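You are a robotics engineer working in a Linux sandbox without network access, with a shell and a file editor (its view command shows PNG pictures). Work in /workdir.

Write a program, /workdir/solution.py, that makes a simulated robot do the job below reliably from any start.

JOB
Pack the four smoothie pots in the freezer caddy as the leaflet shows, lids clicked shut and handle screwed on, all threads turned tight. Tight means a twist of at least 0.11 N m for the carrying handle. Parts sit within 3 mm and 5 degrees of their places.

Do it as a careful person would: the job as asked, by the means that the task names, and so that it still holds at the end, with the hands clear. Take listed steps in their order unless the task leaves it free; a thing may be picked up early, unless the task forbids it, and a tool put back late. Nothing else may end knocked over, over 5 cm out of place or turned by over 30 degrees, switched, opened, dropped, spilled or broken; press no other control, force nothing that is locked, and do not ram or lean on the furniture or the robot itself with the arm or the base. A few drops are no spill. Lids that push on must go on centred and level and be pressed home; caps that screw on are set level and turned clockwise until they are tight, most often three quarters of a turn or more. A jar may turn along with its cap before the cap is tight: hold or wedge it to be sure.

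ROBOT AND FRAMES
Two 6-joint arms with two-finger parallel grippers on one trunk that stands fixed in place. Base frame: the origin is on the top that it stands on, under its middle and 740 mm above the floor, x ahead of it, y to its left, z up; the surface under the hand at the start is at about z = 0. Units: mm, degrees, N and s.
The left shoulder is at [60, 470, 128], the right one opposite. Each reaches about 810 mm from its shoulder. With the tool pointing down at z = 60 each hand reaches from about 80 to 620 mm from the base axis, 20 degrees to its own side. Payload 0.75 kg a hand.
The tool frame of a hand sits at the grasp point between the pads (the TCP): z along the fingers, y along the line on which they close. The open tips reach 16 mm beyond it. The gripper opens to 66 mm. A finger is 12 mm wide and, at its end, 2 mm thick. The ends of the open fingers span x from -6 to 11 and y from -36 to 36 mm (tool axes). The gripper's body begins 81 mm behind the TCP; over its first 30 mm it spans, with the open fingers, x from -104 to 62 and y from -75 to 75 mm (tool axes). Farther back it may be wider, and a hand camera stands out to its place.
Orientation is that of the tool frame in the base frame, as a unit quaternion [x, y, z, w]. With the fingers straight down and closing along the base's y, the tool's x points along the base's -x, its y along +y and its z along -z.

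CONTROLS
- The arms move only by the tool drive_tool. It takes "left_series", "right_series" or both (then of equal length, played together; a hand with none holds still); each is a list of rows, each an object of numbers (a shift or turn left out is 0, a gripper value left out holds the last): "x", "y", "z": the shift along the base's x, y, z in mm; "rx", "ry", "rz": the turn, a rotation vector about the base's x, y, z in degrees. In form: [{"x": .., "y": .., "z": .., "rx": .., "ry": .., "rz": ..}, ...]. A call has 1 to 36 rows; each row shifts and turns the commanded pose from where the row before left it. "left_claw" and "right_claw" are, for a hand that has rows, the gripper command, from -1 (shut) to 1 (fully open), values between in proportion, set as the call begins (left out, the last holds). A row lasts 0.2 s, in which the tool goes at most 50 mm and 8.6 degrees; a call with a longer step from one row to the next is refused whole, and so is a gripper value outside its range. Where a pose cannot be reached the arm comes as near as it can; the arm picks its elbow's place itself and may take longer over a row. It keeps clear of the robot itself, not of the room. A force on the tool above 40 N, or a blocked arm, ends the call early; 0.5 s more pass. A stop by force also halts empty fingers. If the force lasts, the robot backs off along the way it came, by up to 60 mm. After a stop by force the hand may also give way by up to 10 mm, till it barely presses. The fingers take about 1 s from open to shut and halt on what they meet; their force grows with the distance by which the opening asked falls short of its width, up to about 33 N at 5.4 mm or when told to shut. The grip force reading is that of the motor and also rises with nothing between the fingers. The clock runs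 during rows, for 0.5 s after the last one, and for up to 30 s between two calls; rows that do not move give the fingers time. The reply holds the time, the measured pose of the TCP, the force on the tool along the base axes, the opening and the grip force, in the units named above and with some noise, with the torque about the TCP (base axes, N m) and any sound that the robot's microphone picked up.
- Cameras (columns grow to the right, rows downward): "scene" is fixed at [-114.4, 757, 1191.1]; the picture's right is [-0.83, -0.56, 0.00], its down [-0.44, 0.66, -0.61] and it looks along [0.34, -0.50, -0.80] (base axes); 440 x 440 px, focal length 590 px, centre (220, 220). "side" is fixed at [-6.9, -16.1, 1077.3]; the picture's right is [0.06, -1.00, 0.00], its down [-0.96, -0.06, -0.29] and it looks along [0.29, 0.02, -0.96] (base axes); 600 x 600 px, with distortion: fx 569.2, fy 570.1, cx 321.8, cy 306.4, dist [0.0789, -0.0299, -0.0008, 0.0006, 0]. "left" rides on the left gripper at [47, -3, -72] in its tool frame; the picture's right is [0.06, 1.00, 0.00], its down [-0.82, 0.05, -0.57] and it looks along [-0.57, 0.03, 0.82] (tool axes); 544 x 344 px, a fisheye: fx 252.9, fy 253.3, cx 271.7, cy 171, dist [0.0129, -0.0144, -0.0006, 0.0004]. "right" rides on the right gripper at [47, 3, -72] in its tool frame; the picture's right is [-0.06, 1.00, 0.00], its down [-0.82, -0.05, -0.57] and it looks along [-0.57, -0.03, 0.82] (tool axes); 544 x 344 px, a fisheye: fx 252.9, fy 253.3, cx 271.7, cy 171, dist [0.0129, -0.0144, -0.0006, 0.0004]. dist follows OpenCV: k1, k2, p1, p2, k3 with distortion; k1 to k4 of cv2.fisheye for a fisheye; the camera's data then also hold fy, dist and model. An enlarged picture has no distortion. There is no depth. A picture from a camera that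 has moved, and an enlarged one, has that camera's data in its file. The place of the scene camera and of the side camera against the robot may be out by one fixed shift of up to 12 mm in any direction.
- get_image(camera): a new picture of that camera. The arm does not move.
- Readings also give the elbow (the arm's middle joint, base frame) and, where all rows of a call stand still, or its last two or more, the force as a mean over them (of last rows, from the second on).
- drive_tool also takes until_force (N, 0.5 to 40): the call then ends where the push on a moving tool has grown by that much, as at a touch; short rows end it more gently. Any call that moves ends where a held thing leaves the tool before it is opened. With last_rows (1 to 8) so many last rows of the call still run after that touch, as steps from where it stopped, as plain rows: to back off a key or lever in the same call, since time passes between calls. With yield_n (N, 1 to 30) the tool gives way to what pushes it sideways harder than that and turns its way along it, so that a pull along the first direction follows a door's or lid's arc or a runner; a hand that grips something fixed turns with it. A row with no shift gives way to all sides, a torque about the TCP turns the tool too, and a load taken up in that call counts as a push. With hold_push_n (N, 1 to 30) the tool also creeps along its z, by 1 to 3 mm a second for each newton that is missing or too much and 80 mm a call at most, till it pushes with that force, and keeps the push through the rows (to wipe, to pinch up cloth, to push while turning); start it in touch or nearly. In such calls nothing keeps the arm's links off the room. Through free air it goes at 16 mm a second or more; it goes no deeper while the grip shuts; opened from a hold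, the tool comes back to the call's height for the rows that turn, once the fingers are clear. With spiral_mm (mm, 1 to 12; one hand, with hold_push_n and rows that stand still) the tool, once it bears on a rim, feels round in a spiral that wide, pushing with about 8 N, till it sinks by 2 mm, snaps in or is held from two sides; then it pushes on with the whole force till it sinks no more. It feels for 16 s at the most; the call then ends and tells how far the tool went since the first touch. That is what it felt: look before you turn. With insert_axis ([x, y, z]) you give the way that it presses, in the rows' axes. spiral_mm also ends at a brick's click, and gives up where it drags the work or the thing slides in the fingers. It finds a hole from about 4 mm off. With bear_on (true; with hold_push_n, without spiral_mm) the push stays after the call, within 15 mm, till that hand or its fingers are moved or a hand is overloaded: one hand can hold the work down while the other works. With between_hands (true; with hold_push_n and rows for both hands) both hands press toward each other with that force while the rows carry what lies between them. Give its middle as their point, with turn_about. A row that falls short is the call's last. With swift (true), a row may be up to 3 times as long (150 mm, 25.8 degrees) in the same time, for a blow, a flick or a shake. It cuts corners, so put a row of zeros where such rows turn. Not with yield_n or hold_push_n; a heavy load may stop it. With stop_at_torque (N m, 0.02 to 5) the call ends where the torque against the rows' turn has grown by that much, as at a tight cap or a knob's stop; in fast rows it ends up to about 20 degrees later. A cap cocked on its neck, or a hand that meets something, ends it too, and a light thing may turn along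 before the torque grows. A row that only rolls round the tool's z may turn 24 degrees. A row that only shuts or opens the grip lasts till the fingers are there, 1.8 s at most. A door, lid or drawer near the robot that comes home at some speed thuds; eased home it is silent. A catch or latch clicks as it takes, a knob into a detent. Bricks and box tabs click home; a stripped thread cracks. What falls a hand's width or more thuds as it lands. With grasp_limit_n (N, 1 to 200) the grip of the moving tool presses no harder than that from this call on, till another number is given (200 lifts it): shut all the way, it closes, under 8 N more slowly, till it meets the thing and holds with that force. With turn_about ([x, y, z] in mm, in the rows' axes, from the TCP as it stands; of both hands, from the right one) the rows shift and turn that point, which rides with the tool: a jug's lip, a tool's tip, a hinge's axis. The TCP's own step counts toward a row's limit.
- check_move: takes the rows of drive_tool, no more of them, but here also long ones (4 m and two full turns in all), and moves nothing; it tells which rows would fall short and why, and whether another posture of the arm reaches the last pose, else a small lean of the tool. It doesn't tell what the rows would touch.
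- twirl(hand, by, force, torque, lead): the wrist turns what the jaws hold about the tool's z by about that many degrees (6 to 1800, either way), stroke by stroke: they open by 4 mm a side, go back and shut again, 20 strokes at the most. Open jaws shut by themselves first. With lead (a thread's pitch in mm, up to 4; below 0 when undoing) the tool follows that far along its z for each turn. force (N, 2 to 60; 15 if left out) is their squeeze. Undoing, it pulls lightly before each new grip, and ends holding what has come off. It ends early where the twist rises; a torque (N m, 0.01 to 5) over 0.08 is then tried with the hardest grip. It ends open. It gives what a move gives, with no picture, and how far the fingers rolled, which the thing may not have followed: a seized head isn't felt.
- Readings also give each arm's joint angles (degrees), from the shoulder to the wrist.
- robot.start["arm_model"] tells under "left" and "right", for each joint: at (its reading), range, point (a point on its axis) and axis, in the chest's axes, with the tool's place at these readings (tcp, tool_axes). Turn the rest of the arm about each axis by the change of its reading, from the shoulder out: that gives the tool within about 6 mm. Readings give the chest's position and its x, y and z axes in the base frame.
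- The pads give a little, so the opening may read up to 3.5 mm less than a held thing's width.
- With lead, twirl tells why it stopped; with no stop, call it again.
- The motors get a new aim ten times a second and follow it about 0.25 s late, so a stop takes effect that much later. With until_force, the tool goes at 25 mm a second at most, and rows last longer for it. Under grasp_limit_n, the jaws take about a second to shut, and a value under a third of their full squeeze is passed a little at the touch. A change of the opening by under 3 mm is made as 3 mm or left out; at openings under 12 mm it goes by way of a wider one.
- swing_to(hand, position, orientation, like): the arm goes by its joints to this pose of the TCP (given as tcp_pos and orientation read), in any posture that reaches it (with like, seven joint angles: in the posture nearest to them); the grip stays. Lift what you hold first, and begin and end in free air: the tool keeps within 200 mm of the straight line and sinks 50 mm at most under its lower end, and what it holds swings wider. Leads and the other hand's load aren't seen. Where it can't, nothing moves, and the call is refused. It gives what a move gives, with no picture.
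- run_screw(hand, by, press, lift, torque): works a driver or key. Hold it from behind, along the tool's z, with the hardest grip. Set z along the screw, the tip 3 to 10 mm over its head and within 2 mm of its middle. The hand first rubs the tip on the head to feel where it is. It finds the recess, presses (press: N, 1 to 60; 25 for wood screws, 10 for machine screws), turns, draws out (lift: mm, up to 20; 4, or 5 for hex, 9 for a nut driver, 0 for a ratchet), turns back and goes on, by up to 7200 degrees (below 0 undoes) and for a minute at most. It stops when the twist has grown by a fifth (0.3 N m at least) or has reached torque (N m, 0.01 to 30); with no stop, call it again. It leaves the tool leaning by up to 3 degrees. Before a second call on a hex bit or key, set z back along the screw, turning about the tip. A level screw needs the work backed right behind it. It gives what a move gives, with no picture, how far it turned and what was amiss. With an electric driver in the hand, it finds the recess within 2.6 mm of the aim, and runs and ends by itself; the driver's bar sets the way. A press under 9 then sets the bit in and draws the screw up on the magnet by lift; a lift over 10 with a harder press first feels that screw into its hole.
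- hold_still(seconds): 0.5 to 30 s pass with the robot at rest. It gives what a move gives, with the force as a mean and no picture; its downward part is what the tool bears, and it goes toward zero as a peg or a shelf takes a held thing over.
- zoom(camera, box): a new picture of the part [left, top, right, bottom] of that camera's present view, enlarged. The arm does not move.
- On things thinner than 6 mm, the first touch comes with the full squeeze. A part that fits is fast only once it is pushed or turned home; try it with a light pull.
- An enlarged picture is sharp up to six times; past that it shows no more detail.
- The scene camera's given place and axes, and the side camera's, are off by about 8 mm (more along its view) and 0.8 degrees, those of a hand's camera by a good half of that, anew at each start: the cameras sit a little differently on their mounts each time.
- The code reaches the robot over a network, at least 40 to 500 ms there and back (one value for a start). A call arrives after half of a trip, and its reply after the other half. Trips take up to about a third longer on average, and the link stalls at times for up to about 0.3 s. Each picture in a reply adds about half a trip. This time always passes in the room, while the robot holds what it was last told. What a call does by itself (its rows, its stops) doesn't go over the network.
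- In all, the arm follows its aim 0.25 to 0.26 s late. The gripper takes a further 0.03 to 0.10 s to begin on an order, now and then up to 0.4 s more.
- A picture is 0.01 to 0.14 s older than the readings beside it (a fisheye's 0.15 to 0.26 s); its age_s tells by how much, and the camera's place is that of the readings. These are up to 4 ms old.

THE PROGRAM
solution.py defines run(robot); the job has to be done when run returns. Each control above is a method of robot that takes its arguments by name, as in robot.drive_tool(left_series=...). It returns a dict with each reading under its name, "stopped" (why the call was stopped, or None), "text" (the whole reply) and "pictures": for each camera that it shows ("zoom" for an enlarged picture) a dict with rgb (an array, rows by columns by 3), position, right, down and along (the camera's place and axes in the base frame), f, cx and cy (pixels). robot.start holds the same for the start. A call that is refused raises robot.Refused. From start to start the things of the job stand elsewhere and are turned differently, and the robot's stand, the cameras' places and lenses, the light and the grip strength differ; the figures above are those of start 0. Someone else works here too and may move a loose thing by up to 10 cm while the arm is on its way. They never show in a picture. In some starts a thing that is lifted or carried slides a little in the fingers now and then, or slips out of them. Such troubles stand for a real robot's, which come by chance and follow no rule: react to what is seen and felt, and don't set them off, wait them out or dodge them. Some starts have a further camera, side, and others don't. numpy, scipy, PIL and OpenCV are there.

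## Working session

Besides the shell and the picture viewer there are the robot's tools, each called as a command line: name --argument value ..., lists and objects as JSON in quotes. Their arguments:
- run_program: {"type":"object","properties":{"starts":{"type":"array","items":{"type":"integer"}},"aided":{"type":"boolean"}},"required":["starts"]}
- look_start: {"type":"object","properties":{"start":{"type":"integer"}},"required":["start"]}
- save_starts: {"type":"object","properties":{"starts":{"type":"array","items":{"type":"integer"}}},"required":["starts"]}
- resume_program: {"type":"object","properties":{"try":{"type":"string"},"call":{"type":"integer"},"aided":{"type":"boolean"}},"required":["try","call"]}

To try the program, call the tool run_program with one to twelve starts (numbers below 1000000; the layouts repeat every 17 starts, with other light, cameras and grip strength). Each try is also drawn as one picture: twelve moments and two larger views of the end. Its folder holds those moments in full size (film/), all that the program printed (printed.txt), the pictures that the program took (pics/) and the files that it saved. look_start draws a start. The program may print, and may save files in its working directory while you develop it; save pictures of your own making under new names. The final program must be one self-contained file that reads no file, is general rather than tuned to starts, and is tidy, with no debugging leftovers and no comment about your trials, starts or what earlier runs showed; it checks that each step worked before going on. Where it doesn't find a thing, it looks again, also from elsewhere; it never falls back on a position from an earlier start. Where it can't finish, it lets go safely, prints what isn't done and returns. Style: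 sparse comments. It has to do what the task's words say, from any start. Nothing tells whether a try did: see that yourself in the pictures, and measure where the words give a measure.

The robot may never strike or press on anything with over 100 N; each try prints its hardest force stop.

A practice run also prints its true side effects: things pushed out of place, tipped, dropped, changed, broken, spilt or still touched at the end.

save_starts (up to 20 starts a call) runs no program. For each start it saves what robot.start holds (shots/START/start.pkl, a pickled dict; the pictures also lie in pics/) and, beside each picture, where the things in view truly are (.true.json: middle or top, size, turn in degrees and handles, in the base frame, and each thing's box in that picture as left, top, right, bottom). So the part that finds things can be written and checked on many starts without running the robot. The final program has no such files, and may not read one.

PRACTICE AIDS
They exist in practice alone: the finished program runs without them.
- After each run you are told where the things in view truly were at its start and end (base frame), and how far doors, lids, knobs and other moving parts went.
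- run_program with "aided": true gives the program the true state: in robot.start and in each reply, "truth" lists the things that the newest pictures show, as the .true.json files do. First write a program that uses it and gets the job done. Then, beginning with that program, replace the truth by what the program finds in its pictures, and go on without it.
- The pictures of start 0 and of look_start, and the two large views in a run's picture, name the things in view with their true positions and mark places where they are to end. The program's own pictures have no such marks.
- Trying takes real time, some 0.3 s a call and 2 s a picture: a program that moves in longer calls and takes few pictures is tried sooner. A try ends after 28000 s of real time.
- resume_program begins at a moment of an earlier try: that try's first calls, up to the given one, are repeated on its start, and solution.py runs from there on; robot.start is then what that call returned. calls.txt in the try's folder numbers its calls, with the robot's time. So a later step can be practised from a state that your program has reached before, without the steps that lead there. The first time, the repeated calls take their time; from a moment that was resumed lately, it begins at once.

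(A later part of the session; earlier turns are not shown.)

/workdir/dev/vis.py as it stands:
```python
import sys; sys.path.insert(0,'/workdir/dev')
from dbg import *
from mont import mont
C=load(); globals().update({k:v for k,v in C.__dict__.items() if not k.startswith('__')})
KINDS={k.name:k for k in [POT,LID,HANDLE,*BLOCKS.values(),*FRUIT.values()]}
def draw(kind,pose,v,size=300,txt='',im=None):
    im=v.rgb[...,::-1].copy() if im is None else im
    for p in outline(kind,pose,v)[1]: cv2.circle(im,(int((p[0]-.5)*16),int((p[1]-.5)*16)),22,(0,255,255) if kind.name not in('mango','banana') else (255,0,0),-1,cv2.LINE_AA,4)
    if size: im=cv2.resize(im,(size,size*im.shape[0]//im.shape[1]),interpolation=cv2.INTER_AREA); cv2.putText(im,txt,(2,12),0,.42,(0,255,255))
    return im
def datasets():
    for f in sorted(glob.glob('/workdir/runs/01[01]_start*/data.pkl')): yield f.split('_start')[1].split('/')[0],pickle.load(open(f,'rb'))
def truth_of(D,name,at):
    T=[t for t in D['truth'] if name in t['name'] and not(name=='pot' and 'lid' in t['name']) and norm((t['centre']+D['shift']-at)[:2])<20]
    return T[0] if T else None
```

```bash
cd /workdir; cat src/h_find.py src/i_hands.py
```

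```text
def apart(found):
    """The places of the best three poses that are not just the same."""
    places = []
    for pose, score in found:
        if all(norm(pose[:3, 3] - place) > 25 for place, _ in places):
            places.append((pose[:3, 3], score))
    return places[:3]


class Finder(Setup):
    """Finds the loose parts and measures how they lie."""

    def wide_views(self, arm, points):
        return [arm.look() for point in points if self.face(arm, point, 290)]

    def survey(self):
        stations = ((190, 0), (190, -50), (190, -100), (340, -95), (340, -65),
                    (480, -55), (480, -30), (340, -35), (340, -5), (480, -5))
        return [view for arm in self.arms[::-1] for view in self.wide_views(
            arm, [arm.shoulder * [1, 1, 0] + yawed(arm.sign * way) @ [reach, 0, 0] for reach, way in stations])]

    def taken(self, points, kind, but=None):
        """Where no new part of this kind can be."""
        out = self.room.off_limits(points) | self.room.on_caddy(points, 7)
        for other in self.room.things:
            if other is not but and (other.kind is kind or kind is POT):
                out |= norm(points[..., :2] - other.at[:2]) < (other.kind.radius + 20 if kind is POT else 25)
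        return out

    def take_stock(self):
        room, views = self.room, self.survey()
        room.leaflet, room.leaflet_half, room.bare = spot_leaflet(views)[0], LEAFLET_HALF, bare_top(views)
        found = spot([HANDLE, LID, *BLOCKS.values(), *FRUIT.values()], views, MIDDLE, SPAN, 3.0, lambda at: self.taken(at, None))
        room.things = [Thing(kind, place) for kind, places in found.items() for place, _ in places[:4 if kind is LID else 1]]
        places = spot([POT], views, MIDDLE, SPAN, 2.0, lambda at: self.taken(at, POT))[POT]
        room.things += [Thing(POT, place) for place, _ in places[:4]]
        log("stock", [(t.kind.name, t.at[:2].round()) for t in room.things], [round(s, 2) for _, s in places])  #dev
        spare = [place for place, _ in places[4:]]
        for thing in room.things[:1] + room.things[-4:]:
            while not self.inspect(thing, brief=True):
                if thing.kind is not POT or not spare:
                    self.search(thing)
                    break
                thing.assume(spare.pop(0))

    def look_at(self, arm, thing, margin=16.0):
        bounds = thing.kind.cloud[::4] + margin * unit(thing.kind.cloud[::4])
        if not thing.measured:
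            bounds = circle(thing.kind.radius + margin + (85 if thing.kind is HANDLE else 12), 0, 12)
        view = arm.look(carry(thing.pose, bounds))
        return hide_caddy(view, self.room.caddy) if thing.kind is POT and self.room.on_caddy(thing.at, 25) else view

    def inspect(self, thing, brief=False):
        """Measures a loose part from two sides; tells whether it is there."""
        views, kind, arm = [], thing.kind, self.nearest(thing.at)
        aloft, share = self.room.on_caddy(thing.at), 0
        if aloft and thing.at[2] < WELL_FLOOR + kind.half - 5:
            return False
        steeper = 13 * (aloft and kind is not POT)
        for distance, slant, yaw in ((200, 22 - steeper, -35), (150, 36 - steeper, 35))[:2 - brief]:
            if not self.face(arm, thing.at, distance + 70 * (kind is HANDLE), slant, yaw):
                continue
            views.append(self.look_at(arm, thing, 40 if kind is HANDLE else 18))
            pose, share = locate(kind, views, thing.at, () if aloft else (0, BOARD))
            log("  inspect", kind.name, round(share, 2), pose[:3, 3], "tilt", round(tilt_of(pose), 1), view=(kind, pose, views[-1]))  #dev
            # One view of a clear pot can mislead.
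            if kind is POT and len(views) == 1 and not brief and 0.3 < share < 0.75:
                continue
            if share < (0.3 if kind is HANDLE else 0.4 if aloft else 0.5):
                return False
            thing.pose, thing.measured = pose, True
        if not share:
            return False
        if tilt_of(thing.pose) < (9 if kind in (MANGO, STRAWBERRY) else 4):
            level = frame(swing(thing.pose[:3, 2], UP) @ thing.pose[:3, :3], thing.at)
            if kind is HANDLE and not aloft:
                level[2, 3] = self.room.floor(thing.at[None])[0] + kind.half
            thing.pose = fit(kind, views, level, (5, 5, 0.1 if kind is HANDLE else 5, 0.01, 0.01, 10))[0]
        # A block lies on its edge with the top end a little lower.
        if kind in BLOCKS.values() and 80 < tilt_of(thing.pose) < 90 or kind in (BANANA, KIWI, LID) and self.top_of(arm, thing, views) < 0:
            thing.pose = flipped(thing.pose)
            log("  flipped", tilt_of(thing.pose))  #dev
        return True

    def top_of(self, arm, thing, views):
        """Looks from more sides till it shows which end of a slice or lid is its top."""
        for yaw in (0, -80, 80):
            if not top_end(thing.kind, views, thing.pose) and self.face(arm, thing.at, 160, 45, yaw):
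                views.append(self.look_at(arm, thing))
        return top_end(thing.kind, views, thing.pose)

    def on_top(self, thing, last, far):
        """Likely places of a lost part on the top: round where it last was, or anywhere."""
        kind, arm = thing.kind, self.nearest(last)
        out = unit((last - arm.shoulder) * [1, 1, 0])
        views = self.survey() if far else self.wide_views(arm, [last + yawed(way) @ out * 70 for way in (60, 180, 300)])
        centre, half = (MIDDLE, SPAN) if far else (last, 200)
        keep_out = partial(self.taken, kind=kind, but=thing)
        places = spot([kind], views, centre, half, 2.0, keep_out)[kind][:3]
        if kind is POT:
            toppled_pots = spot_pots(views, centre, half, (0, BOARD), [*range(10, 90, 10)] + [90] * 9, keep_out)
            return [found for found in places if found[1] > 0.7] + apart(toppled_pots)
        if kind in (LID, HANDLE):
            places[1:1] = spot([kind], views, centre, half, 2.0, keep_out, 52 if kind is LID else 92)[kind][:3]
        return places

    def on_deck(self, thing):
        """Likely places of a part that has fallen onto the caddy."""
        room = self.room
        centre, arm = room.caddy[:3, 3] + UP * 50, self.nearest(room.caddy[:3, 3])
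        views = [arm.look(box=[140, 0, 404, 264]) for slant, yaw in ((8, 0), (28, 50), (28, -50))
                 if self.face(arm, centre, 240, slant, yaw)]
        known = [other for other in room.things if other.kind is thing.kind and other.well]
        if not views:
            return []
        if thing.kind is POT:
            found = spot_pots([hide_caddy(view, room.caddy) for view in views], centre, 130, range(14, 44, 2), range(0, 91, 5),
                              lambda at: np.any([norm((at - other.at)[:, :2]) < 45 for other in known], 0))
            return [(place, score) for place, score in apart(found) if score > 0.26]
        return [found for found in spot_fallen(thing.kind, views, room.caddy, [other.cloud for other in known]) if found[1] > 0.3]

    def search(self, thing):
        """Looks for a part where it may have fallen or been put, then over the whole top."""
        last = thing.at * [1, 1, 0]
        fellows = [other for other in self.room.things if other.kind is thing.kind and other is not thing]
        looks = [partial(self.on_top, thing, last, False), partial(self.on_top, thing, last, True)]
        looks.insert(0 if self.room.on_caddy(last, 15) else 1, partial(self.on_deck, thing))
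        for look in looks:
            places = look()
            log("search", thing.kind.name, look.func.__name__, [(p.round(), round(s, 2)) for p, s in places])  #dev
            for place, _ in places:
                thing.assume(place)
                if self.inspect(thing) and all(norm(thing.at - other.at) > 1.4 * thing.kind.half for other in fellows):
                    return
        thing.assume(last[:2])
        raise Trouble("the %s was not found" % thing.kind.name)


# ---------------------------------------------------------------- handling parts

PINCH = np.array([0.0, 0.0, 13.0])
LOAD_BOX = [112, 0, 432, 320]
FILLINGS = [*BLOCKS.values(), *FRUIT.values()]


class Grip:
    """Fingers that pinch a part across its axis and lean from it by so many degrees."""

    def __init__(self, arm, kind, lean, spare=15):
        self.arm, self.lean = arm, lean
        self.width, height, pinch = 2 * kind.radius, (kind.half - kind.bite) * (abs(lean) < 90), PINCH
        if kind is HANDLE and lean:
            self.width, height = SHAFT, -12.0
        elif kind is HANDLE:
            pinch = carry(inverse(arm.flange), PINCH) * [1, 0, 1]
        self.opening = min(OPEN, self.width + spare)
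        rot = turn([0, -lean, 0]) @ DOWN
        self.held = inverse(frame(rot, UP * height - rot @ pinch))


def spins(arm, kind, pose):
    """The poses that a part might as well have as this one."""
    if kind.square:
        return [pose @ frame(yawed(spin)) for spin in range(0, 360, 90)]
    tilt = tilt_of(pose)
    rot = yawed(bearing(pose[:3, 2]) if tilt > 1 else arm.azimuth(pose[:3, 3])) @ turn([0, tilt, 0])
    return [frame(rot @ yawed(spin), pose[:3, 3]) for spin in range(0, 360, 15 if tilt > 1 else 20)]


def least(options):
    return min(options, key=lambda option: option[0], default=(np.inf, None))


class Hands(Finder):
    """Plans grips, and picks up, carries and sets down single parts."""

    def strain(self, grip, pose, but, resting=0.0):
        """How awkward or tight it is to hold a part at this pose; infinite where it can't be done."""
        arm, tool = grip.arm, pose @ inverse(grip.held)
        if tool[2, 2] > -0.4 or norm(carry(tool, WRIST) + UP * 12 - arm.shoulder) > 598:
            return np.inf
        points = hand_points(round(grip.opening))
        body, points = points[:, 2] < -60, carry(tool, points)
        above = points[:, 2] - np.maximum(self.room.floor(points), resting)
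        fingers, rest = self.room.gap(points[~body], but), min(self.room.gap(points[body], but), above[body].min())
        q = arm.solve(tool) if fingers > -3 and rest > 2 and above.min() > -5.5 else None
        if q is None:
            return np.inf
        tight = max(14 - min(fingers, rest), 0) / 4 + 3 * max(2 - fingers, 0) + max(1.5 - above.min(), 0)
        return (tight + max(25 - arm.shoulder_gap(tool), 0) / 3 + max(65 - q[2], 0) ** 2 / 400 + max(q[2] - 150, 0) / 15
                + max(35 - q[4], 0) / 15 + abs(q[3]) / 100 + abs(q[5]) / 250)

    def best(self, grip, poses, but):
        return least((self.strain(grip, pose, but), pose) for pose in poses)

    def pick_strain(self, grip, thing, pose):
        """The best way round to grip a part at this pose; ways that have missed it count against."""
        def missed(spun):
            return sum(np.trace((spun @ inverse(grip.held))[:3, :3] @ rot.T) > 2.7 for rot in thing.missed)

        resting = carry(pose, thing.kind.cloud)[:, 2].min() - 1
        return least((self.strain(grip, spun, [thing], resting) + 2 * missed(spun), spun)
                     for spun in spins(grip.arm, thing.kind, pose))

    def finishes(self, thing, target, well):
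        """The grips with which a part can be brought to the target, as (strain, grip, its pose there)."""
        kind, options = thing.kind, []
        for arm in self.arms:
            for lean in (0,) if kind is HANDLE else range(-24, 49, 8):
                grip, poses = Grip(arm, kind, lean), spins(arm, kind, self.room.caddy @ target)
                if kind is HANDLE:
                    strain = norm(self.room.caddy[:2, 3] - arm.shoulder[:2]) / 20 - 25
                    options += [(strain, grip, poses[0])] * int(strain < 4)
                    continue
                strain, pose = self.best(grip, poses, [thing] + self.room.in_well(well))
                strain += abs(lean) / 12 + thing.tried.count((arm.side, lean))
                options += [(strain, grip, pose)] * int(strain < np.inf)
        return sorted(options, key=lambda option: option[0])

    def plan_relay(self, thing, finishes):
        """The best way to stand a part on the bare top so that one of these grips can take it from there."""
        kind, starts = thing.kind, []
        leans = [lean for lean in range(-152, 153, 8) if kind is not HANDLE or not 0 < abs(lean) < 44]
        # An upturned part is first brought onto its edge.
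        tips = sorted({0, kind.rights // 2, kind.rights}) + [65, 90] * int(tilt_of(thing.pose) > 110)
        spare = 5 if self.room.on_caddy(thing.at) else 15
        for grip in (Grip(arm, kind, lean, spare) for arm in self.arms for lean in leans):
            strain, pose = self.pick_strain(grip, thing, thing.pose)
            starts += [(strain + abs(grip.lean) / 20, grip, pose)] * int(strain < np.inf)
        starts.sort(key=lambda option: option[0])
        best, places = (np.inf,), self.room.clearings(thing)
        for last, final, _ in finishes[:1] + [f for f in finishes if f[1].arm is not finishes[0][1].arm][:1]:
            for first, grip, pose in starts[:6] + sorted(starts[6:], key=lambda option: abs(option[1].lean))[:3]:
                def remoteness(place):
                    return sum(abs(norm(place[:2] - g.arm.shoulder[:2]) - 400) for g in (grip, final)) + 0.2 * norm(place - thing.at)

                for place in sorted(places, key=remoteness)[:24:2]:
                    if first + last > best[0] - 1.5:
                        break
                    strain = first + last + self.pick_strain(final, thing, rested(kind, np.eye(3), place, 0))[0]
                    for tip in tips:
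                        if strain + tip / 7 < best[0] and abs(grip.lean) - tip < 62:
                            tipped = turn([0, np.sign(grip.lean) * tip, 0])
                            poses = [rested(kind, yawed(grip.arm.azimuth(place) + way) @ tipped, place, 0) for way in range(0, 360, 30)]
                            more, down = self.best(grip, poses, [thing])
                            best = least([best, (strain + tip / 7 + more, grip, pose, down)])
        return best

    def fetch(self, thing, target, well=None):
        """Gets a part into a hand that can bring it to the target; gives the arm and the target, turned to suit."""
        for relays in range(5):
            if not self.inspect(thing):
                self.search(thing)
            finishes = self.finishes(thing, target, well)
            if not finishes:
                raise Trouble("no hand can reach the place for the %s" % thing.kind.name)
            direct = (np.inf,)
            for last, grip, end in finishes:
                if last < direct[0]:
                    first, pose = self.pick_strain(grip, thing, thing.pose)
                    direct = least([direct, (first + last, grip, pose, end)])
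            # A filling has to fall dead level, so a tilted one is stood up first.
            penalty = -50 if thing.kind in FILLINGS and tilt_of(thing.pose) > 1 and relays < 4 else 5 + 10 * relays
            relay = self.plan_relay(thing, finishes) if direct[0] > finishes[0][0] + penalty else (np.inf,)
            log("plan", thing.kind.name, "direct", direct[0], len(direct) > 1 and direct[1] and (direct[1].arm.side, direct[1].lean), "relay", relay[0], len(relay) > 1 and relay[1] and (relay[1].arm.side, relay[1].lean, relay[3][:3, 3], tilt_of(relay[3])))  #dev
            if direct[0] < relay[0] + penalty:
                _, grip, pose, end = direct
                self.pick(grip, thing, pose)
                thing.tried.append((grip.arm.side, grip.lean))
                return grip.arm, inverse(self.room.caddy) @ end
            if relay[0] == np.inf:
                break
            _, grip, pose, down = relay
            self.pick(grip, thing, pose)
            self.set_down(grip.arm, down)
            thing.pose = toppled(thing.kind, down)
        raise Trouble("the %s can't be gripped where it lies" % thing.kind.name)

    def pick(self, grip, thing, pose):
        arm, kind, thing.pose = grip.arm, thing.kind, pose
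        tool = pose @ inverse(grip.held)
        thing.missed.append(tool[:3, :3])
        clear = min(thing.cloud[:, 2].max() - carry(tool, PINCH)[2], 26) + 8
        self.travel(arm, self.raised(arm, tool, tool[2, 3] + clear + 18), grip.opening)
        view = self.look_at(arm, thing, 12)
        pose, share = fit(kind, [view], slide(kind, view, pose, 4)[0], (2, 2, 1, 0.3, 0.3, 2), first=pose)
        log("  above", round(share, 2), difference(pose, thing.pose), view=(kind, pose, view))  #dev
        if share < (0.25 if kind in (HANDLE, POT) else 0.4):
            raise Trouble("the %s is no longer where it was" % kind.name)
        thing.pose = thing.origin = pose
        tool = pose @ inverse(grip.held)
        arm.settle(self.raised(arm, tool, tool[2, 3] + clear), 1.5, 3, 4)
        arm.go(moved(tool, UP * 2), 8)
        miss = arm.settle(tool, 0.9, 1.0, 6, 0.3 if kind in FILLINGS else 0.7)
        if abs(miss[2]) > 4 or norm(miss[:2]) > 3:
            raise Trouble("the fingers do not get round the %s" % kind.name)
        arm.jaws(0, grasp_limit_n=kind.force)
        log("  gripped", miss, "w", arm.width, arm.q)  #dev
        if abs(arm.width + 2 - grip.width) > 5:
            raise Trouble("the %s is not between the fingers" % kind.name)
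        thing.missed.pop()
        view = arm.look(box=LOAD_BOX)
        held, side = inverse(view.tool) @ pose, np.eye(3)[1]
        held = frame(swing(held[:3, 1], side) @ held[:3, :3], held[:3, 3] * (1 - side))
        pose, thing.share = self.fit_load(arm, kind, view, view.tool @ held)
        log("  reference", round(thing.share, 2), difference(inverse(view.tool) @ pose, held), view=(kind, pose, view))  #dev
        arm.load, thing.grip = thing, grip
        thing.held = thing.gripped = frame(held[:3, :3], (inverse(view.tool) @ pose)[:3, 3])
        self.rise(arm, 30)

    def fit_load(self, arm, kind, view, pose, across=1.0):
        """Fits a held part across the line of sight, and its swing about the pads if it is one that swings."""
        axes = view.tool[:3, :3] @ swing(UP, (inverse(view.tool) @ pose)[:3, 3] - arm.mount[:3, 3])
        turns = (0.1, 0.1, 0.1) if kind in FILLINGS else (1, 3, 1)
        return fit(kind, [view], pose, (across, 0.3, 0.15, *turns), axes)

    def in_hand(self, arm, view):
        """Measures how the load sits in the fingers, and whether it has slid in them."""
        thing, tool = arm.load, view.tool
        kind, first = thing.kind, tool @ thing.gripped
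        pose, share = self.fit_load(arm, kind, view, first)
        if share < 0.6 * thing.share or norm((pose - first)[:3, 3]) > 0.8:
            pinch, best = carry(tool, PINCH), share + 0.08
            slid = [moved(frame(turn(tool[:3, 1] * pivot), pinch) @ frame(pos=-pinch) @ first, -UP * down)
                    for pivot in ((0,) if kind in FILLINGS else (-12, -6, 0, 6, 12)) for down in (0, 1.5, 3, 4.5, 6, 8, 10)]
            for guess in sorted(slid, key=lambda guess: -slide(kind, view, guess, 1)[1])[:4]:
                other, better = self.fit_load(arm, kind, view, guess)
                if better > best:
                    pose, share, best, thing.gripped = other, better, better, inverse(tool) @ other
                    log("  SLID", difference(pose, first))  #dev
        log("  in hand", round(share, 2), "w", arm.width, difference(inverse(tool) @ pose, thing.gripped), view=(kind, pose, view))  #dev
        if share < max(0.15, 0.4 * thing.share) or abs(arm.width + 2 - thing.grip.width) > 5:
            raise Trouble("the %s does not sit right in the fingers" % kind.name)
        thing.pose, thing.held = pose, inverse(tool) @ pose

    def let_go(self, arm, width):
        """Opens the fingers to this width and draws the hand up."""
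        thing, arm.load = arm.load, None
        thing.pose, thing.held = arm.pose @ thing.held, None
        arm.jaws(min(width, OPEN))
        self.rise(arm, 14, 6)
        self.rise(arm, 25)

    def set_down(self, arm, pose):
        thing = arm.load
        tool = pose @ inverse(thing.held)
        self.travel(arm, self.raised(arm, tool, tool[2, 3] + 25))
        try:
            self.in_hand(arm, arm.look(box=LOAD_BOX))
        except Trouble:
            pose = moved(pose, UP * 2)
        tool = pose @ inverse(thing.held)
        arm.go(moved(tool, UP * 4), 8)
        arm.settle(tool, 2.5, 1.0, 5)
        log("  set down", difference(tool, arm.pose), arm.q)  #dev
        self.let_go(arm, 2 * thing.kind.radius + (20 if thing.kind is HANDLE else 12))
```

```bash
cd /workdir; cat src/j_place.py src/k_job.py
```

```text
class Placer(Hands):
    """Lines parts up with their places on the caddy, and looks how they sit there."""

    def __init__(self, robot):
        super().__init__(robot)
        self.centres = {well: [np.array(at, float)] for well, at in [*WELLS.items(), ("stud", (0, 0))]}

    def seat(self, well, height, on=None):
        """A place in the caddy's frame: amid the well and what is stacked in it, or on one layer of that stack."""
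        return frame(pos=(*(np.mean(self.centres[well], 0) if on is None else self.centres[well][on]), height))

    def sight(self, arm, target):
        """One look at the caddy and any load; gives the tool pose that puts the load, or else the tool, at the target."""
        view = arm.look(box=LOAD_BOX)
        if arm.load is None:
            return self.caddy_in(view) @ target
        self.in_hand(arm, view)
        caddy = self.caddy_in(view)
        log("  load at", (inverse(caddy) @ arm.load.pose)[:3, 3] - target[:3, 3], truth=(arm.load, target))  #dev
        return caddy @ target @ inverse(arm.load.held)

    def line_up(self, arm, target, above, across, along, level=1.5):
        """Moves and looks in turn till the load is seen this far above its target; gives the tool pose at the target."""
        for slack in (1, 1, 1, 1, 1.3, 1.6, 2, 2.5, 3):
            goal = self.sight(arm, target)
            pose = self.raised(arm, goal, goal[2, 3] + above)
            miss = difference(pose, arm.pose)
            if max(norm(miss[:2]) / across, abs(miss[2]) / along, norm(miss[3:5]) / level, abs(miss[5]) / 2) < slack:
                log("  lined up", miss, arm.q)  #dev
                return goal
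            arm.settle(pose, 0.75 * across, 0.75 * along, 8, 0.6 * level)
        raise Trouble("the %s hand can't be lined up with the caddy" % arm.side)

    def hover(self, arm, target, over, across=0.8):
        """Brings the load over its target, with its foot at the height over; gives the tool pose at the target."""
        foot = target[2, 3] - arm.load.kind.half
        goal = self.room.caddy @ target @ inverse(arm.load.held)
        self.travel(arm, self.raised(arm, goal, goal[2, 3] + RIM + 20 - foot))
        goal = self.sight(arm, target)
        arm.go(self.raised(arm, goal, goal[2, 3] + over + 2 - foot), 10)
        arm.settle(self.raised(arm, goal, goal[2, 3] + over - foot), across, 1.2, 4)
        return self.line_up(arm, target, over - foot, across, 1.5)

    def seated(self, thing, seat, spread, well=None):
        """Looks whether a part is at its seat, and where those under it in the well are.

        Gives its pose in the seat's frame, or None.
        """
        kind, point = thing.kind, carry(self.room.caddy, seat[:3, 3]) + UP * 20
        distance, slant = (220, 32) if kind is HANDLE else (150, 0) if kind in FILLINGS else (160, 20)
        arms = sorted(self.arms, key=lambda arm: norm((point - arm.shoulder)[:2]) - 1000 * (arm is self.active))
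        if not any(self.face(arm, point, distance, slant, 0, most) for most in (8, 48) for arm in arms):
            raise Trouble("the %s can't be looked at" % kind.name)
        view = self.active.look(box=[150, 0, 394, 244])
        caddy = self.caddy_in(view)
        for under in self.room.in_well(well) if well else ():
            layer, reach = (1, 2) if under.kind is POT else (2, 5)
            first = caddy @ self.seat(well, under.at[2], layer)
            pose, share = fit(under.kind, [view], slide(under.kind, view, first, reach)[0], (3, 3, 0.1, 0.1, 0.1, 1), first=first)
            log("  under", under.kind.name, round(share, 2), (inverse(caddy) @ pose)[:2, 3] - WELLS[well])  #dev
            if share > 0.4:
                self.centres[well][layer] = (inverse(caddy) @ pose)[:2, 3]
        first = caddy @ seat
        pose = fit(kind, [view], slide(kind, view, first, 2 if kind is POT else 9)[0], spread, first=first)[0]
        share, off = agreement(kind, [view], pose), inverse(first) @ pose
        log("  seated", kind.name, round(share, 2), off[:3, 3], "tilt", round(tilt_of(off), 1), "yaw", round(wrap(bearing(off[:3, 0]), 90), 1), self.active.side, thing.grip and thing.grip.lean, view=(kind, pose, view), truth=(thing, seat))  #dev
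        if share < (0.4 if kind is POT else 0.3):
            return None
        thing.pose, thing.measured = self.room.caddy @ seat @ off, True
        return off

    def clearance(self, inside, outside, well):
        """How far one finger in a pot and one beside it stay from the pots, the deck and the stud (caddy's frame)."""
        walls = norm(outside[:, None, :2] - [stack[1] for name, stack in self.centres.items() if name in WELLS]) - POT.radius
        own = POT_INSIDE - norm(inside[:, :2] - self.centres[well][1])
        return min(np.maximum(own, inside[:, 2] - RIM).min(), np.maximum(walls.min(1), outside[:, 2] - RIM).min(),
                   np.maximum(norm(outside[:, :2]) - 7, outside[:, 2] - STUD).min(), outside[:, 2].min() - DECK)

    def nudges(self, kind, well, pose, shift, on_top):
        """Ways for a finger in the pot to shift a part by a change of the opening: (strain, tool, opening, change)."""
        way, across = unit(shift), np.cross(UP, unit(shift))
        sink = 0 if on_top else 7.5 if kind is STRAWBERRY else 3.5
        for side, opens, roll, lean, width in product((-1, 1), (1, -1)[:1 + on_top], (0,) if on_top else range(-12, 19, 6),
                                                      range(-24, 25, 8), (16, 26, 36)):
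            y = side * opens * way
            rot = turn(across * roll) @ turn(way * lean) @ np.c_[np.cross(UP, y), y, -UP]
            inside, outside = (finger_end(width, s) @ rot.T for s in (side, -side))
            tip = inside[:6].mean(0)
            tip[2] = inside[:6, 2].min() if on_top else tip[2]
            options = []
            for a, b in product(range(-8, 9, 4), repeat=2) if on_top else product((0.5, 1.0, 1.6), (-2, 0, 2)):
                tool = frame(rot, pose[:3, 3] + UP * (kind.half - sink) + across * b + way * a * on_top - tip)
                stroke = norm(shift) + a * (not on_top)
                if not on_top:
                    tool[:3, 3] += way * (side_gap(kind, inverse(tool) @ pose, width, side) / np.cos(np.radians(roll)) - a)
                elif np.hypot(a, abs(b) + 6) > kind.radius:
                    continue
                room = min(self.clearance(inside + tool[:3, 3] + t * way, outside + tool[:3, 3] - t * way, well) for t in (0, stroke))
                if room > 0.3:
                    tight = 3 * max(2 - room, 0) + (np.hypot(a, b) / 8 if on_top else 2 * (1.6 - a) + abs(b) / 4)
                    options.append((tight + max(roll / 4, -roll / 24) + abs(lean) / 12, tool, width, side, opens))
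            yield from sorted(options, key=lambda option: option[0])[:1]

    def nudge(self, thing, well, shift, on_top):
        """Shifts a filling in its pot with one finger, which pushes its side or drags it by its top."""
        kind, pose = thing.kind, inverse(self.room.caddy) @ thing.pose

        def options():
            for strain, target, *rest in self.nudges(kind, well, pose, shift, on_top):
                for arm in self.arms:
                    tool = self.room.caddy @ target
                    q, back = (arm.solve(tool @ frame(pos=-UP * out)) for out in (0, 45))
                    if q is not None and back is not None and self.room.gap(carry(tool, hand_points(36)[-80:])) > 6:
                        yield strain + max(65 - back[2], 0) ** 2 / 400 + abs(q[5]) / 250 + (arm is not self.active), arm, target, *rest

        strain, *choice = least(options())
        if strain == np.inf:
            return False
        arm, target, width, side, opens = choice
        log("  nudge", kind.name, shift, "on top" if on_top else "side", round(strain, 1), arm.side, width, side, opens, "z", target[:3, 2])  #dev
        depth = (RIM + 4 - carry(target, PINCH)[2]) / -target[2, 2]
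        above = target @ frame(pos=-UP * depth)
        self.travel(arm, self.raised(arm, self.room.caddy @ above, above[2, 3] + 25), width)
        arm.go(self.room.caddy @ above, 8)
        self.line_up(arm, above, 0, 1.2, 2)
        goal = self.sight(arm, target)
        short = 3.0 if on_top else 8.5 if kind is STRAWBERRY else 5.0
        arm.go(goal @ frame(pos=-UP * (short + 2)), 5)
        goal = self.line_up(arm, target @ frame(pos=-UP * short), 0, 1.1 if on_top else 0.7, 1.5) @ frame(pos=UP * short)
        arm.go(goal, 2)
        if on_top:
            before = arm.pose  #dev
            arm.bear_down(arm.solve(goal), 2)
            log("  pressed", difference(arm.pose, goal), difference(arm.pose, before), arm.force)  #dev
            before = arm.pose  #dev
            arm.jaws(arm.width + opens * max(2 * norm(shift), 3.2))
            log("  dragged", difference(arm.pose, before)[:3] @ self.room.caddy[:3, :3], arm.width, arm.force)  #dev
        else:
            arm.settle(goal, 0.8, 0.8, 3)
            tool = target @ inverse(self.sight(arm, target)) @ arm.pose
            gap = side_gap(kind, inverse(tool) @ pose, arm.width, side)
            log("  beside", gap, difference(tool, target))  #dev
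            arm.jaws(arm.width + max(2 * (max(gap, 0) + norm(shift)), 3.2))
            arm.jaws(arm.width - 3.5)
        lifted = arm.pose
        arm.go(lifted @ frame(pos=-UP * 6), 1.5)
        arm.go(lifted @ frame(pos=-UP * depth), 6)
        return True


def side_gap(kind, pose, width, side):
    """How far a part at this pose in the tool frame is from the back of one finger."""
    _, y, z = carry(pose, kind.cloud).T
    return np.min((side * y - width / 2 - 2 - TAPER * (TIP - z))[z < TIP + 0.5], initial=30)


# ---------------------------------------------------------------- the job

LID_SHUT = 75.0
HANDLE_SEATED = 85.4
TIGHT = 0.26  # N m as read, which includes about 0.06 of the wrist's friction
STROKE_END = 150.0
TRIES = 6
NUDGES = 6


class Job(Placer):
    """The leaflet's steps, each with its check."""

    def __init__(self, robot):
        super().__init__(robot)
        self.doubts = []

    def put_pot(self, pot, well):
        arm, target = self.fetch(pot, self.seat(well, WELL_FLOOR + POT.half), well)
        goal = self.hover(arm, target, DECK + 3)
        for _ in range(4):
            if self.sink(arm, target, goal):
                return self.let_go(arm, OPEN)
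            arm.go(self.raised(arm, arm.pose, goal[2, 3] + 27), 4)
            goal = self.line_up(arm, target, 25, 0.6, 1.5)
        raise Trouble("the pot does not enter its well")

    def sink(self, arm, target, goal):
        """Lowers a pot into its well; tells whether it went down without catching."""
        for height in (19, 14):
            arm.settle(moved(goal, UP * height), 0.8, 1.5, 3)
        height = (arm.pose - self.sight(arm, target))[2, 3]
        log("  pot down", height, difference(goal, arm.pose))  #dev
        if height > 17:
            return False
        # From here on the well guides the pot.
        goal = moved(arm.pose, -UP * height)
        arm.settle(moved(goal, UP * 8), 1.2, 1.5, 2)
        log("  pot down", 8, difference(goal, arm.pose))  #dev
        if (arm.pose - goal)[2, 3] > 11.5:
            return False
        arm.settle(moved(goal, UP * 1.5), 1.2, 1.5, 2)
        log("  pot down", 1.5, difference(goal, arm.pose))  #dev
        arm.go(moved(goal, -UP * 0.5), 3)
        return True

    def pot_is_in(self, pot, well):
        off = self.seated(pot, self.seat(well, WELL_FLOOR + POT.half), (1, 1, 1, 1, 1, 1))
        if off is None or norm(off[:3, 3]) > 3 or tilt_of(off) > 3:
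            return False
        self.centres[well].append(WELLS[well] + np.clip(0.75 * off[:2, 3], -1, 1))
        return True

    def put_filling(self, thing, well):
        """The fingers don't fit into the pot: they lower the part as far as they can and let it go there."""
        arm, target = self.fetch(thing, self.seat(well, RIM + 3), well)
        goal = self.hover(arm, target, RIM + 4, 1.2)
        width = 2 * thing.kind.radius + 2.5
        fingers = carry(inverse(thing.held), np.r_[finger_end(width, -1), finger_end(width, 1)])
        lower = target[2, 3] - RIM - 1.5 + fingers[norm(fingers[:, :2]) > POT_INSIDE - 0.8, 2].min()
        target[2, 3] -= lower
        arm.go(moved(goal, UP * (2.5 - lower)), 5)
        arm.settle(moved(goal, -UP * lower), 0.5, 0.9, 4, 0.25)
        self.line_up(arm, target, 0, 0.6, 1.1, 0.4)
        arm.load, thing.pose, thing.held = None, arm.pose @ thing.held, None
        arm.jaws(width)
        arm.jaws(arm.width - 6)
        self.rise(arm, 25, 8)

    def filling_is_in(self, thing, well):
        """Looks for the part in its pot, and nudges it till the stack is centred. A block slides with what is pressed on it."""
        kind, fruit, stack = thing.kind, thing.kind is FRUIT[well], self.centres[well]
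        seat = self.seat(well, POT_BED + kind.half + 2 * BLOCKS[well].half * fruit)
        for left in range(NUDGES, -1, -1):
            off = self.seated(thing, seat, (5, 5, 0.3, 2, 2, 10), well)
            if off is None:
                return False
            at = (seat @ off)[:2, 3]
            layers = np.array(stack[2:] + [at])
            worst = norm(np.array(stack) - layers[:, None]).max()
            slip, shift = np.r_[layers[0] - at, 0], np.r_[np.mean(stack[:2], 0) - layers.mean(0), 0]
            log("  stack", round(worst, 1), np.array(stack[1:] + [at]).ravel() - np.tile(stack[0], len(stack)))  #dev
            if worst < (2.3 if fruit else 1.9) or not left:
                break
            if norm(slip) > (1.2 if kind is STRAWBERRY else 2.2) or fruit and norm(shift) < 1:
                slip = slip * (abs(slip) == abs(slip).max()) if kind.square else slip
                if self.nudge(thing, well, slip, False):
                    continue
                shift = slip
            if not self.nudge(thing, well, shift, True):
                break
        if worst > 3 or tilt_of(off) > 5 or kind.square and abs(wrap(bearing(off[:3, 0]), 90)) > 5:
            self.doubts.append("the %s is not within 3 mm and 5 degrees of its place" % kind.name)
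        stack.append(at)
        return True

    def put_lid(self, lid, well):
        arm, target = self.fetch(lid, self.seat(well, LID_SHUT + 2.5, 1), well)
        for each in self.arms:
            each.sounds.clear()
        goal = self.hover(arm, target, RIM + 3)
        arm.go(goal, 4)
        self.let_go(arm, OPEN)

    def lid_is_on(self, lid, well):
        off = self.seated(lid, self.seat(well, LID_SHUT + 1, 1), (3, 3, 2, 5, 5, 1))
        return off is not None and norm(off[:2, 3]) < 2.5 and off[2, 3] < 3 and tilt_of(off) < 3.5

    def clicked(self):
        return any(re.search("snap|click", sound) for arm in self.arms for sound in arm.sounds)

    def press_lid(self, well):
        """Presses a lid home with the fingertips, harder and harder till it clicks."""
        lid = next(thing for thing in self.room.in_well(well) if thing.kind is LID)

        def poses():
            for arm, lean, yaw in product(self.arms, range(0, 41, 8), (0, -45, 45)):
                tool = arm.posed(carry(lid.pose, [0, 0, LID.half]), yaw, lean)
                tool[:3, 3] -= tool[:3, :3] @ [6.0 * (lean > 0), 0, TIP]
                q = arm.solve(moved(tool, UP * 12))
                if q is not None and self.room.gap(carry(tool, hand_points(20)), self.room.in_well(well)) > 4:
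                    yield lean / 10 + abs(yaw) / 90 + max(65 - q[2], 0) ** 2 / 300 + 2 * (arm is not self.active), arm, tool

        strain, *choice = least(poses())
        if strain == np.inf:
            raise Trouble("no hand can reach the lid")
        arm, tool = choice
        self.travel(arm, self.raised(arm, tool, tool[2, 3] + 25), 20)
        arm.settle(moved(tool, UP * 6), 1.2, 2, 6)
        arm.go(tool, 3)
        q = arm.solve(tool)
        for force in (8, 13, 18, 23, 28, 33):
            arm.bear_down(q, force)
            log("  press", force, difference(arm.pose, tool)[:3], arm.force, arm.sounds)  #dev
            if self.clicked() or arm.force[2] > 35:
                break
        arm.go(moved(tool, UP * 15), 6)
        if not self.clicked():
            raise Trouble("the lid does not click shut")

    def put_handle(self, handle, well):
        """Lowers the handle onto the stud; where it only stands on the stud's top, feels for it a little aside."""
        arm, target = self.fetch(handle, self.seat(well, HANDLE_SEATED))
        goal = self.hover(arm, target, STUD + 3.5)
        for x, y in ((0, 0), (-1.7, 0), (1.7, 0), (0, -1.7), (0, 1.7), (-3.2, 0), (3.2, 0)):
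            aside = moved(goal, goal[:3, :2] @ (x, y))
            for height in (15, 11, 7, 4, 2):
                arm.settle(self.raised(arm, aside, aside[2, 3] + height), 0.8, 2, 4 if height == 15 else 2)
                log("  handle down", height, difference(aside, arm.pose), arm.force)  #dev
            goal = self.sight(arm, target)
            if (arm.pose - goal)[2, 3] < 7.5:
                self.stroke(arm)
                return self.let_go(arm, 54)
        raise Trouble("the handle does not go onto the stud")

    def handle_is_on(self, handle, well):
        off = self.seated(handle, self.seat(well, HANDLE_SEATED), (0.5, 0.5, 3, 1, 1, 1))
        return off is not None and norm(off[:2, 3]) < 2.5 and off[2, 3] < 6 and tilt_of(off) < 4

    def stroke(self, arm):
        """One clockwise stroke with a light push; tells whether the twist rose."""
        arm.bear_down(arm.q, 2)
        free = arm.roll(STROKE_END - arm.spin * arm.q[5], 4, stop_at_torque=0.1)
        log("  stroke", free, arm.q, arm.twist, arm.force, arm.pose[2, 3])  #dev
        return not free

    def tighten(self, arm):
        """Creeps on till the twist has read tight twice; tells whether it did."""
        firm = 0
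        for _ in range(14):
            arm.roll(2, 1, rest=3)
            log("  tighten", arm.q[5], arm.twist, arm.width)  #dev
            firm += arm.twist > TIGHT
            if firm == 2 or arm.twist > 1.4 * TIGHT:
                return True
        return False

    def screw_handle(self):
        handle = self.room.in_well("stud")[0]
        arm, held = handle.grip.arm, handle.grip.held

        def tool(spin):
            pose = arm.posed(self.room.caddy[:3, 3] + UP * handle.at[2], spin)
            return self.leaned(arm, frame(pose[:3, :3], pose[:3, 3] - pose[:3, :3] @ held[:3, 3]), handle.at + UP * 35, 4)

        self.travel(arm, self.raised(arm, tool(0), tool(0)[2, 3] + 45), 54)
        arm.go(moved(tool(0), UP * 3), 8)
        for _ in range(10):
            arm.go_joints(np.r_[arm.q[:5], -arm.spin * STROKE_END], 30)
            view = arm.look(box=LOAD_BOX)
            caddy = self.caddy_in(view)
            pose, share = fit(HANDLE, [view], caddy @ self.seat("stud", handle.at[2]), (0.3, 0.3, 2, 0.3, 0.3, 1))
            handle.pose = self.room.caddy @ inverse(caddy) @ pose
            log("  handle", round(share, 2), (inverse(caddy) @ pose)[:3, 3], view=(HANDLE, pose, view))  #dev
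            arm.settle(tool(STROKE_END), 0.8, 2, 6)
            arm.jaws(0, grasp_limit_n=HANDLE.force)
            if abs(arm.width + 1 - 2 * HANDLE.radius) > 4:
                raise Trouble("the handle is not between the fingers")
            tight = self.stroke(arm) and self.tighten(arm)
            arm.jaws(54)
            if tight:
                break
        self.rise(arm, 45, 8)
        if not tight or not self.handle_is_on(handle, "stud") or handle.at[2] > HANDLE_SEATED + 1.8:
            raise Trouble("the handle is not screwed down tight")

    def place(self, kind, well, put, check):
        """Brings a part of this kind to its place, unless a mishap has already left it there."""
        place = carry(self.room.caddy, self.seat(well, 0)[:3, 3])
        thing = min((thing for thing in self.room.things if thing.kind is kind and not thing.well),
                    key=lambda thing: norm((thing.at - place)[:2]))
        if not (norm((thing.at - place)[:2]) < 50 and check(thing, well)):
            put(thing, well)
            if not check(thing, well):
                raise Trouble("the %s is not in its place" % kind.name)
        thing.well = well

    def steps(self):
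        yield "calibrating the arms", self.calibrate
        yield "finding the parts", self.take_stock
        for well in WELLS:
            yield "pot in the %s well" % well, partial(self.place, POT, well, self.put_pot, self.pot_is_in)
        for well, kind in [*BLOCKS.items(), *FRUIT.items()]:
            yield "%s in its pot" % kind.name, partial(self.place, kind, well, self.put_filling, self.filling_is_in)
        for well in WELLS:
            yield "lid on the %s pot" % well, partial(self.place, LID, well, self.put_lid, self.lid_is_on)
            yield "that lid clicked shut", partial(self.press_lid, well)
        yield "handle on the stud", partial(self.place, HANDLE, "stud", self.put_handle, self.handle_is_on)
        yield "handle turned tight", self.screw_handle

    def recover(self):
        """Puts back what a hand still holds, and gets the hand clear."""
        arm = self.active
        if arm is None:
            return
        thing = arm.load
        arm.drive([STILL])
        if thing is not None:
            if abs(arm.width + 2 - thing.grip.width) < 6:
                self.rise(arm, 55, 8)
                self.set_down(arm, thing.origin)
                return
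            thing.assume(carry(arm.pose, thing.held[:3, 3])[:2])
            arm.load, thing.held = None, None
        elif arm.width > 8:
            arm.jaws(min(OPEN, arm.width + (12 if carry(arm.pose, PINCH)[2] < 60 or arm.pose[2, 3] > 110 else 0)))
        arm.unstick()
        self.rise(arm, 40, 10)

    def persist(self, step):
        """Does a step, trying again after a mishap."""
        for attempt in range(TRIES):
            try:
                if attempt:
                    self.recover()
                    if self.room.bare is not None:
                        self.check_caddy(self.active or self.arms[0])
                return step()
            except Trouble as trouble:
                log("TROUBLE", trouble)  #dev
                last = trouble
        raise last

    def stand_clear(self):
        for _ in range(3):
            try:
                if self.active is not None:
                    self.recover()
                    self.park(self.active)
                return
            except Trouble as trouble:
                print("While clearing the hands:", trouble)


def run(robot):
    job = Job(robot)
    steps = list(job.steps())
    try:
        while steps:
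            job.persist(steps[0][1])
            steps.pop(0)
    except Trouble as trouble:
        print("Stopped because %s. Not done: %s." % (trouble, "; ".join(name for name, _ in steps)))
    job.stand_clear()
    for doubt in job.doubts:
        print("Not right:", doubt)
    if not steps and not job.doubts:
        print("The caddy is packed.")
```

```bash
cd /workdir; cat dev/exp.py; cat dev/off.py; cat dev/brief.py; cat dev/build.py; cat solution.py; ls runs/040_start14 | head -50
```

```text
import sys
sys.path.insert(0,'/workdir/dev')
from vis import *
out=open('out.txt','w'); os.makedirs('v',exist_ok=True); N=[0]; TR=[]; CALLS=[0]; T0=time.time()
TRUTH=[None]
def truth_rel(thing,seat):
    T=TRUTH[0]
    if not T: return ()
    cad=[t for t in T if 'caddy' in t['name']]
    if not cad: return ()
    c=frame(yawed(cad[0]['yaw']),[*cad[0]['centre'][:2],0]); n=thing.kind.name
    K=[carry(inverse(c),t['centre'])-seat[:3,3] for t in T if (t['name']=='freezer pot' if n=='pot' else n in t['name'])]
    K=[k for k in K if norm(k[:2])<30]
    return ('TRUE',K[0]) if K else ()
def P(*a,view=None,truth=None):
    if truth: a=a+truth_rel(*truth)
    if view is not None:
        N[0]+=1; a=a+('#%d'%N[0],); k,p,v=view
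        cv2.imwrite('v/%03d.jpg'%N[0],draw(k,p,v,None) if k is not None else v.rgb[...,::-1])
        cv2.imwrite('v/%03d.png'%N[0],v.rgb[...,::-1])
        d=vd(v); d['data']={a:b for a,b in d['data'].items() if a!='rgb'}; pickle.dump((k and k.name,p,d),open('v/%03d.pkl'%N[0],'wb'))
    print('%4d'%CALLS[0],*a,file=out,flush=True)
C.log=P
tf=open('trace.txt','w')
def tr(a,begin,goal,aim,heading): print(a.side[0],*np.r_[begin,goal,aim,a.q,heading,a.reply[a.side+'_contact_force']].round(3),file=tf,flush=True)
C.trace=tr
class Counted:
    def __init__(s,r,base=0): s.r=r; s.start=r.start; s.Refused=r.Refused; CALLS[0]=base
    def __getattr__(s,n):
        f=getattr(s.r,n)
        def g(**k):
            CALLS[0]+=1; r=f(**k)
            if n in('zoom','get_image'): TRUTH[0]=r.get('truth')
            ex=[l for l in r['text'].split('\n') if l.strip() and not any(w in l for w in('clock','left_','right_','chest','joints allow','icture','truth'))]
            if ex and n not in('zoom','get_image'): P('   text',n,ex)
            return r
        return g
import io,traceback
class Pk(pickle.Pickler):
    def persistent_id(s,o): return o.name if isinstance(o,Kind) else 'ROBOT' if isinstance(o,Counted) else None
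def save(J,fn,i=0):
    for a in J.arms: a.reply={k:v for k,v in a.reply.items() if k!='pictures'}
    with open(fn,'wb') as f: Pk(f).dump((J.__dict__,CALLS[0],i))
def restore(robot,fn):
    R=Counted(robot)
    class U(pickle.Unpickler):
        def persistent_load(s,n): return R if n=='ROBOT' else KINDS[n]
    J=Job.__new__(Job); d,CALLS[0],i=U(open(fn,'rb')).load(); J.__dict__.update(d); return J,i
def play(robot,fn=None,stop=99):
    J,i0=restore(robot,fn) if fn else (Job(Counted(robot)),0)
    try:
        for i,(name,f) in enumerate(J.steps()):
            if i<i0: continue
            if i>=stop: break
            P('=== STEP',i,name,'t=%.0f'%max(a.reply.get('clock',0) for a in J.arms),'real %.0f'%(time.time()-T0)); save(J,'s%02d.pkl'%i,i); J.persist(f)
        if stop==99: J.stand_clear()
    except SystemExit: pass
    except Exception as e: P('FAILED',traceback.format_exc())
    save(J,'end.pkl',i); P('end',J.doubts); return J
def upgrade(J):
    for a in J.arms: a.spin=np.sign(a.axes[5]@a.home[:3,2])
    for t in J.room.things:
        if not hasattr(t,"missed"): t.missed=[]
    for w,c in J.centres.items():
        if not isinstance(c,list):
            J.centres[w]=[np.array(WELLS.get(w,(0,0)),float)]+[c]*any(t.kind is POT for t in J.room.in_well(w))+[(inverse(J.room.caddy)@t.pose)[:2,3] for t in J.room.in_well(w) if t.kind in BLOCKS.values()]
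    return J
_restore=restore
def restore(robot,fn):
    J,i=_restore(robot,fn); return upgrade(J),i
def inject(J,p,seed,kinds=None):
    """practice only: lets things fall over the caddy"""
    rng=np.random.default_rng(seed); orig=Arm.drive; plan={}
    def drive(self,rows,claw=None,**o):
        t=self.load
        if t is not None and t not in plan: plan[t]=rng.uniform(-25,110) if rng.random()<p and (kinds is None or t.kind in kinds) else None
        if t is not None and plan[t] is not None and not o:
            at=carry(self.pose,t.held[:3,3]); P_=at+np.cumsum(np.array(rows)[:,:3],0)
            depth=95-abs(carry(inverse(J.room.caddy),P_)[:,:2]).max(1)
            run=np.cumsum(norm(np.array(rows)[:,:2])*(depth>-25))-25
            if run[-1]>-10 and depth[-1]>20:
                f=np.linspace(0,len(rows),len(rows)*20+1); r=np.interp(f,np.arange(len(rows)+1),np.r_[-25,run]); k=f[min(np.searchsorted(r,min(plan[t],run[-1]-.01)),len(f)-1)]
                plan[t]=None; i=min(int(k),len(rows)-1)
                orig(self,list(rows[:i])+[np.array(rows[i])*(k-i)]+[STILL],claw)
                w=self.width; orig(self,[STILL],min(66,w+8)); P('INJECTED',t.kind.name,carry(inverse(J.room.caddy),carry(self.pose,t.held[:3,3])))
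                orig(self,[STILL]*3,0); self.aim=None
                raise Trouble('injected slip')
        return orig(self,rows,claw,**o)
    Arm.drive=drive
def stress(robot,p,seed,kinds=None,stop=99,fn=None):
    J,i0=restore(robot,fn) if fn else (Job(Counted(robot)),0); inject(J,p,seed,kinds); C.TRIES=3
    for i,(name,f) in enumerate(J.steps()):
        if i<i0: continue
        if i>=stop: break
        P('=== STEP',i,name,'t=%.0f'%max(a.reply.get('clock',0) for a in J.arms),'real %.0f'%(time.time()-T0)); save(J,'s%02d.pkl'%i,i)
        try: J.persist(f)
        except Trouble as e: P('FAILED',name,e); break
        except Exception as e: P('FAILED',traceback.format_exc()); break
    save(J,'end.pkl',i); P('end',J.doubts)
def mess(J,thing,stages):
    for i in range(stages):
        P('MESS',thing.kind.name,i)
        if not J.inspect(thing): J.search(thing)
        thing.pose=flipped(thing.pose)
        if tilt_of(thing.pose)<30: break
        fin=J.finishes(thing,J.seat('green',RIM+3),'green'); r=J.plan_relay(thing,fin)
        if r[0]==np.inf: P('no relay'); return
        _,grip,pose,down=r; P('  relay',grip.arm.side,grip.lean,down[:3,3],tilt_of(down))
        J.pick(grip,thing,pose); J.set_down(grip.arm,down); thing.pose=flipped(toppled(thing.kind,down))
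def messy(robot,what,stop=99):
    J=Job(Counted(robot)); J.persist(J.calibrate); J.persist(J.take_stock)
    for k,n,stages in what:
        try: mess(J,[t for t in J.room.things if t.kind is k][n],stages)
        except Trouble as e:
            P('TROUBLE in mess',e); J.recover()
    save(J,'m02.pkl',2); P('messed')
    for i,(name,f) in enumerate(J.steps()):
        if i<2: continue
        if i>=stop: break
        P('=== STEP',i,name,'t=%.0f'%max(a.reply.get('clock',0) for a in J.arms),'real %.0f'%(time.time()-T0)); save(J,'s%02d.pkl'%i,i)
        try: J.persist(f)
        except Trouble as e: P('FAILED',name,e); break
        except Exception as e: P('FAILED',traceback.format_exc()); break
    J.stand_clear(); save(J,'end.pkl',i); P('end',J.doubts)
import sys,os
sys.path.insert(0,'/workdir/dev'); os.makedirs('/tmp/off',exist_ok=True); os.chdir('/tmp/off')
from exp import *
class Fake:
    start=None; Refused=Exception
def st(run,name='end'):
    d=rd(run)
    return restore(Fake(),d+'/'+name+'.pkl')[0]
C.log=lambda *a,view=None,truth=None:print(*a)
def getv(run,n):
    d=rd(run)
    k,p,v=pickle.load(open(d+'/v/%03d.pkl'%n,'rb')); v['data']['rgb']=cv2.imread(d+'/v/%03d.png'%n)[...,::-1].copy()
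    return k and KINDS[k],p,dv(C,v)
def lines(run): return open(rd(run)+'/out.txt').read().split('\n')
def show(run,ns,cols=4,scale=.5,out='/tmp/m.png'):
    d=rd(run)
    ims=[]
    for n in ns:
        im=cv2.imread(d+'/v/%03d.jpg'%n); s=int(640*scale); im=cv2.resize(im,(s,s*im.shape[0]//im.shape[1]),interpolation=cv2.INTER_AREA)
        c=np.zeros((s,s,3),np.uint8); c[:im.shape[0]]=im[:s]; cv2.putText(c,str(n),(2,14),0,.5,(0,255,255)); ims.append(c)
    ims+=[ims[0]*0]*(-len(ims)%cols)
    cv2.imwrite(out,np.vstack([np.hstack(ims[i:i+cols]) for i in range(0,len(ims),cols)]))
def rd(run):
    if isinstance(run,tuple): return '/workdir/runs/%03d_start%d'%run
    return glob.glob('/workdir/runs/%03d_*'%run)[0]
def showm(items,cols=4,scale=.5,out='/tmp/m.png',ext='jpg'):
    ims=[]; s=int(640*scale)
    for run,n in items:
        im=cv2.imread(rd(run)+'/v/%03d.%s'%(n,ext)); im=cv2.resize(im,(s,s*im.shape[0]//im.shape[1]),interpolation=cv2.INTER_AREA)
        c=np.zeros((s,s,3),np.uint8); c[:im.shape[0]]=im[:s]; cv2.putText(c,'%s #%d'%(run,n),(2,14),0,.5,(0,255,255)); ims.append(c)
    ims+=[ims[0]*0]*(-len(ims)%cols)
    cv2.imwrite(out,np.vstack([np.hstack(ims[i:i+cols]) for i in range(0,len(ims),cols)]))
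import sys,glob,re
for d in sorted(glob.glob('/workdir/runs/%03d_*'%int(sys.argv[1]))):
    if len(sys.argv)>2 and not d.endswith('start'+sys.argv[2]): continue
    print('#####',d)
    for l in open(d+'/out.txt'):
        if re.search(r'TROUBLE|FAILED|SLID|stack|nudge|seated (pot|lid|handle)|end |search|tighten|text|Error|STEP 2[23]|plan.*relay [-\d]|calibrated',l) and 'heard: snap' not in l: print(l.rstrip()[:170])
import glob,re,sys,subprocess
src=''.join(open(f).read() for f in sorted(glob.glob('/workdir/src/*.py')))
src=''.join(l for l in src.splitlines(True) if not l.rstrip().endswith('#dev'))
assert 'log(' not in src.replace('np.log(','') and 'trace(' not in src
open('/workdir/solution.py','w').write(src)
compile(src,'solution.py','exec')
print(len(src.splitlines()),'lines; longest',max(map(len,src.splitlines())))
subprocess.run([sys.executable,'-m','pyflakes','/workdir/solution.py'])
import sys; sys.path.insert(0,'/workdir/dev')
from exp import *
def run(robot): messy(robot,[(POT,0,1),(POT,1,2),(LID,0,2),(KIWI,0,2),(BANANA,0,2),(BLOCKS['pink'],0,1)])
calls.txt
end.pkl
film
film.png
m02.pkl
out.txt
pics
printed.txt
s02.pkl
s03.pkl
s04.pkl
s05.pkl
s06.pkl
s07.pkl
s08.pkl
s09.pkl
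solution.py
trace.txt
v
```

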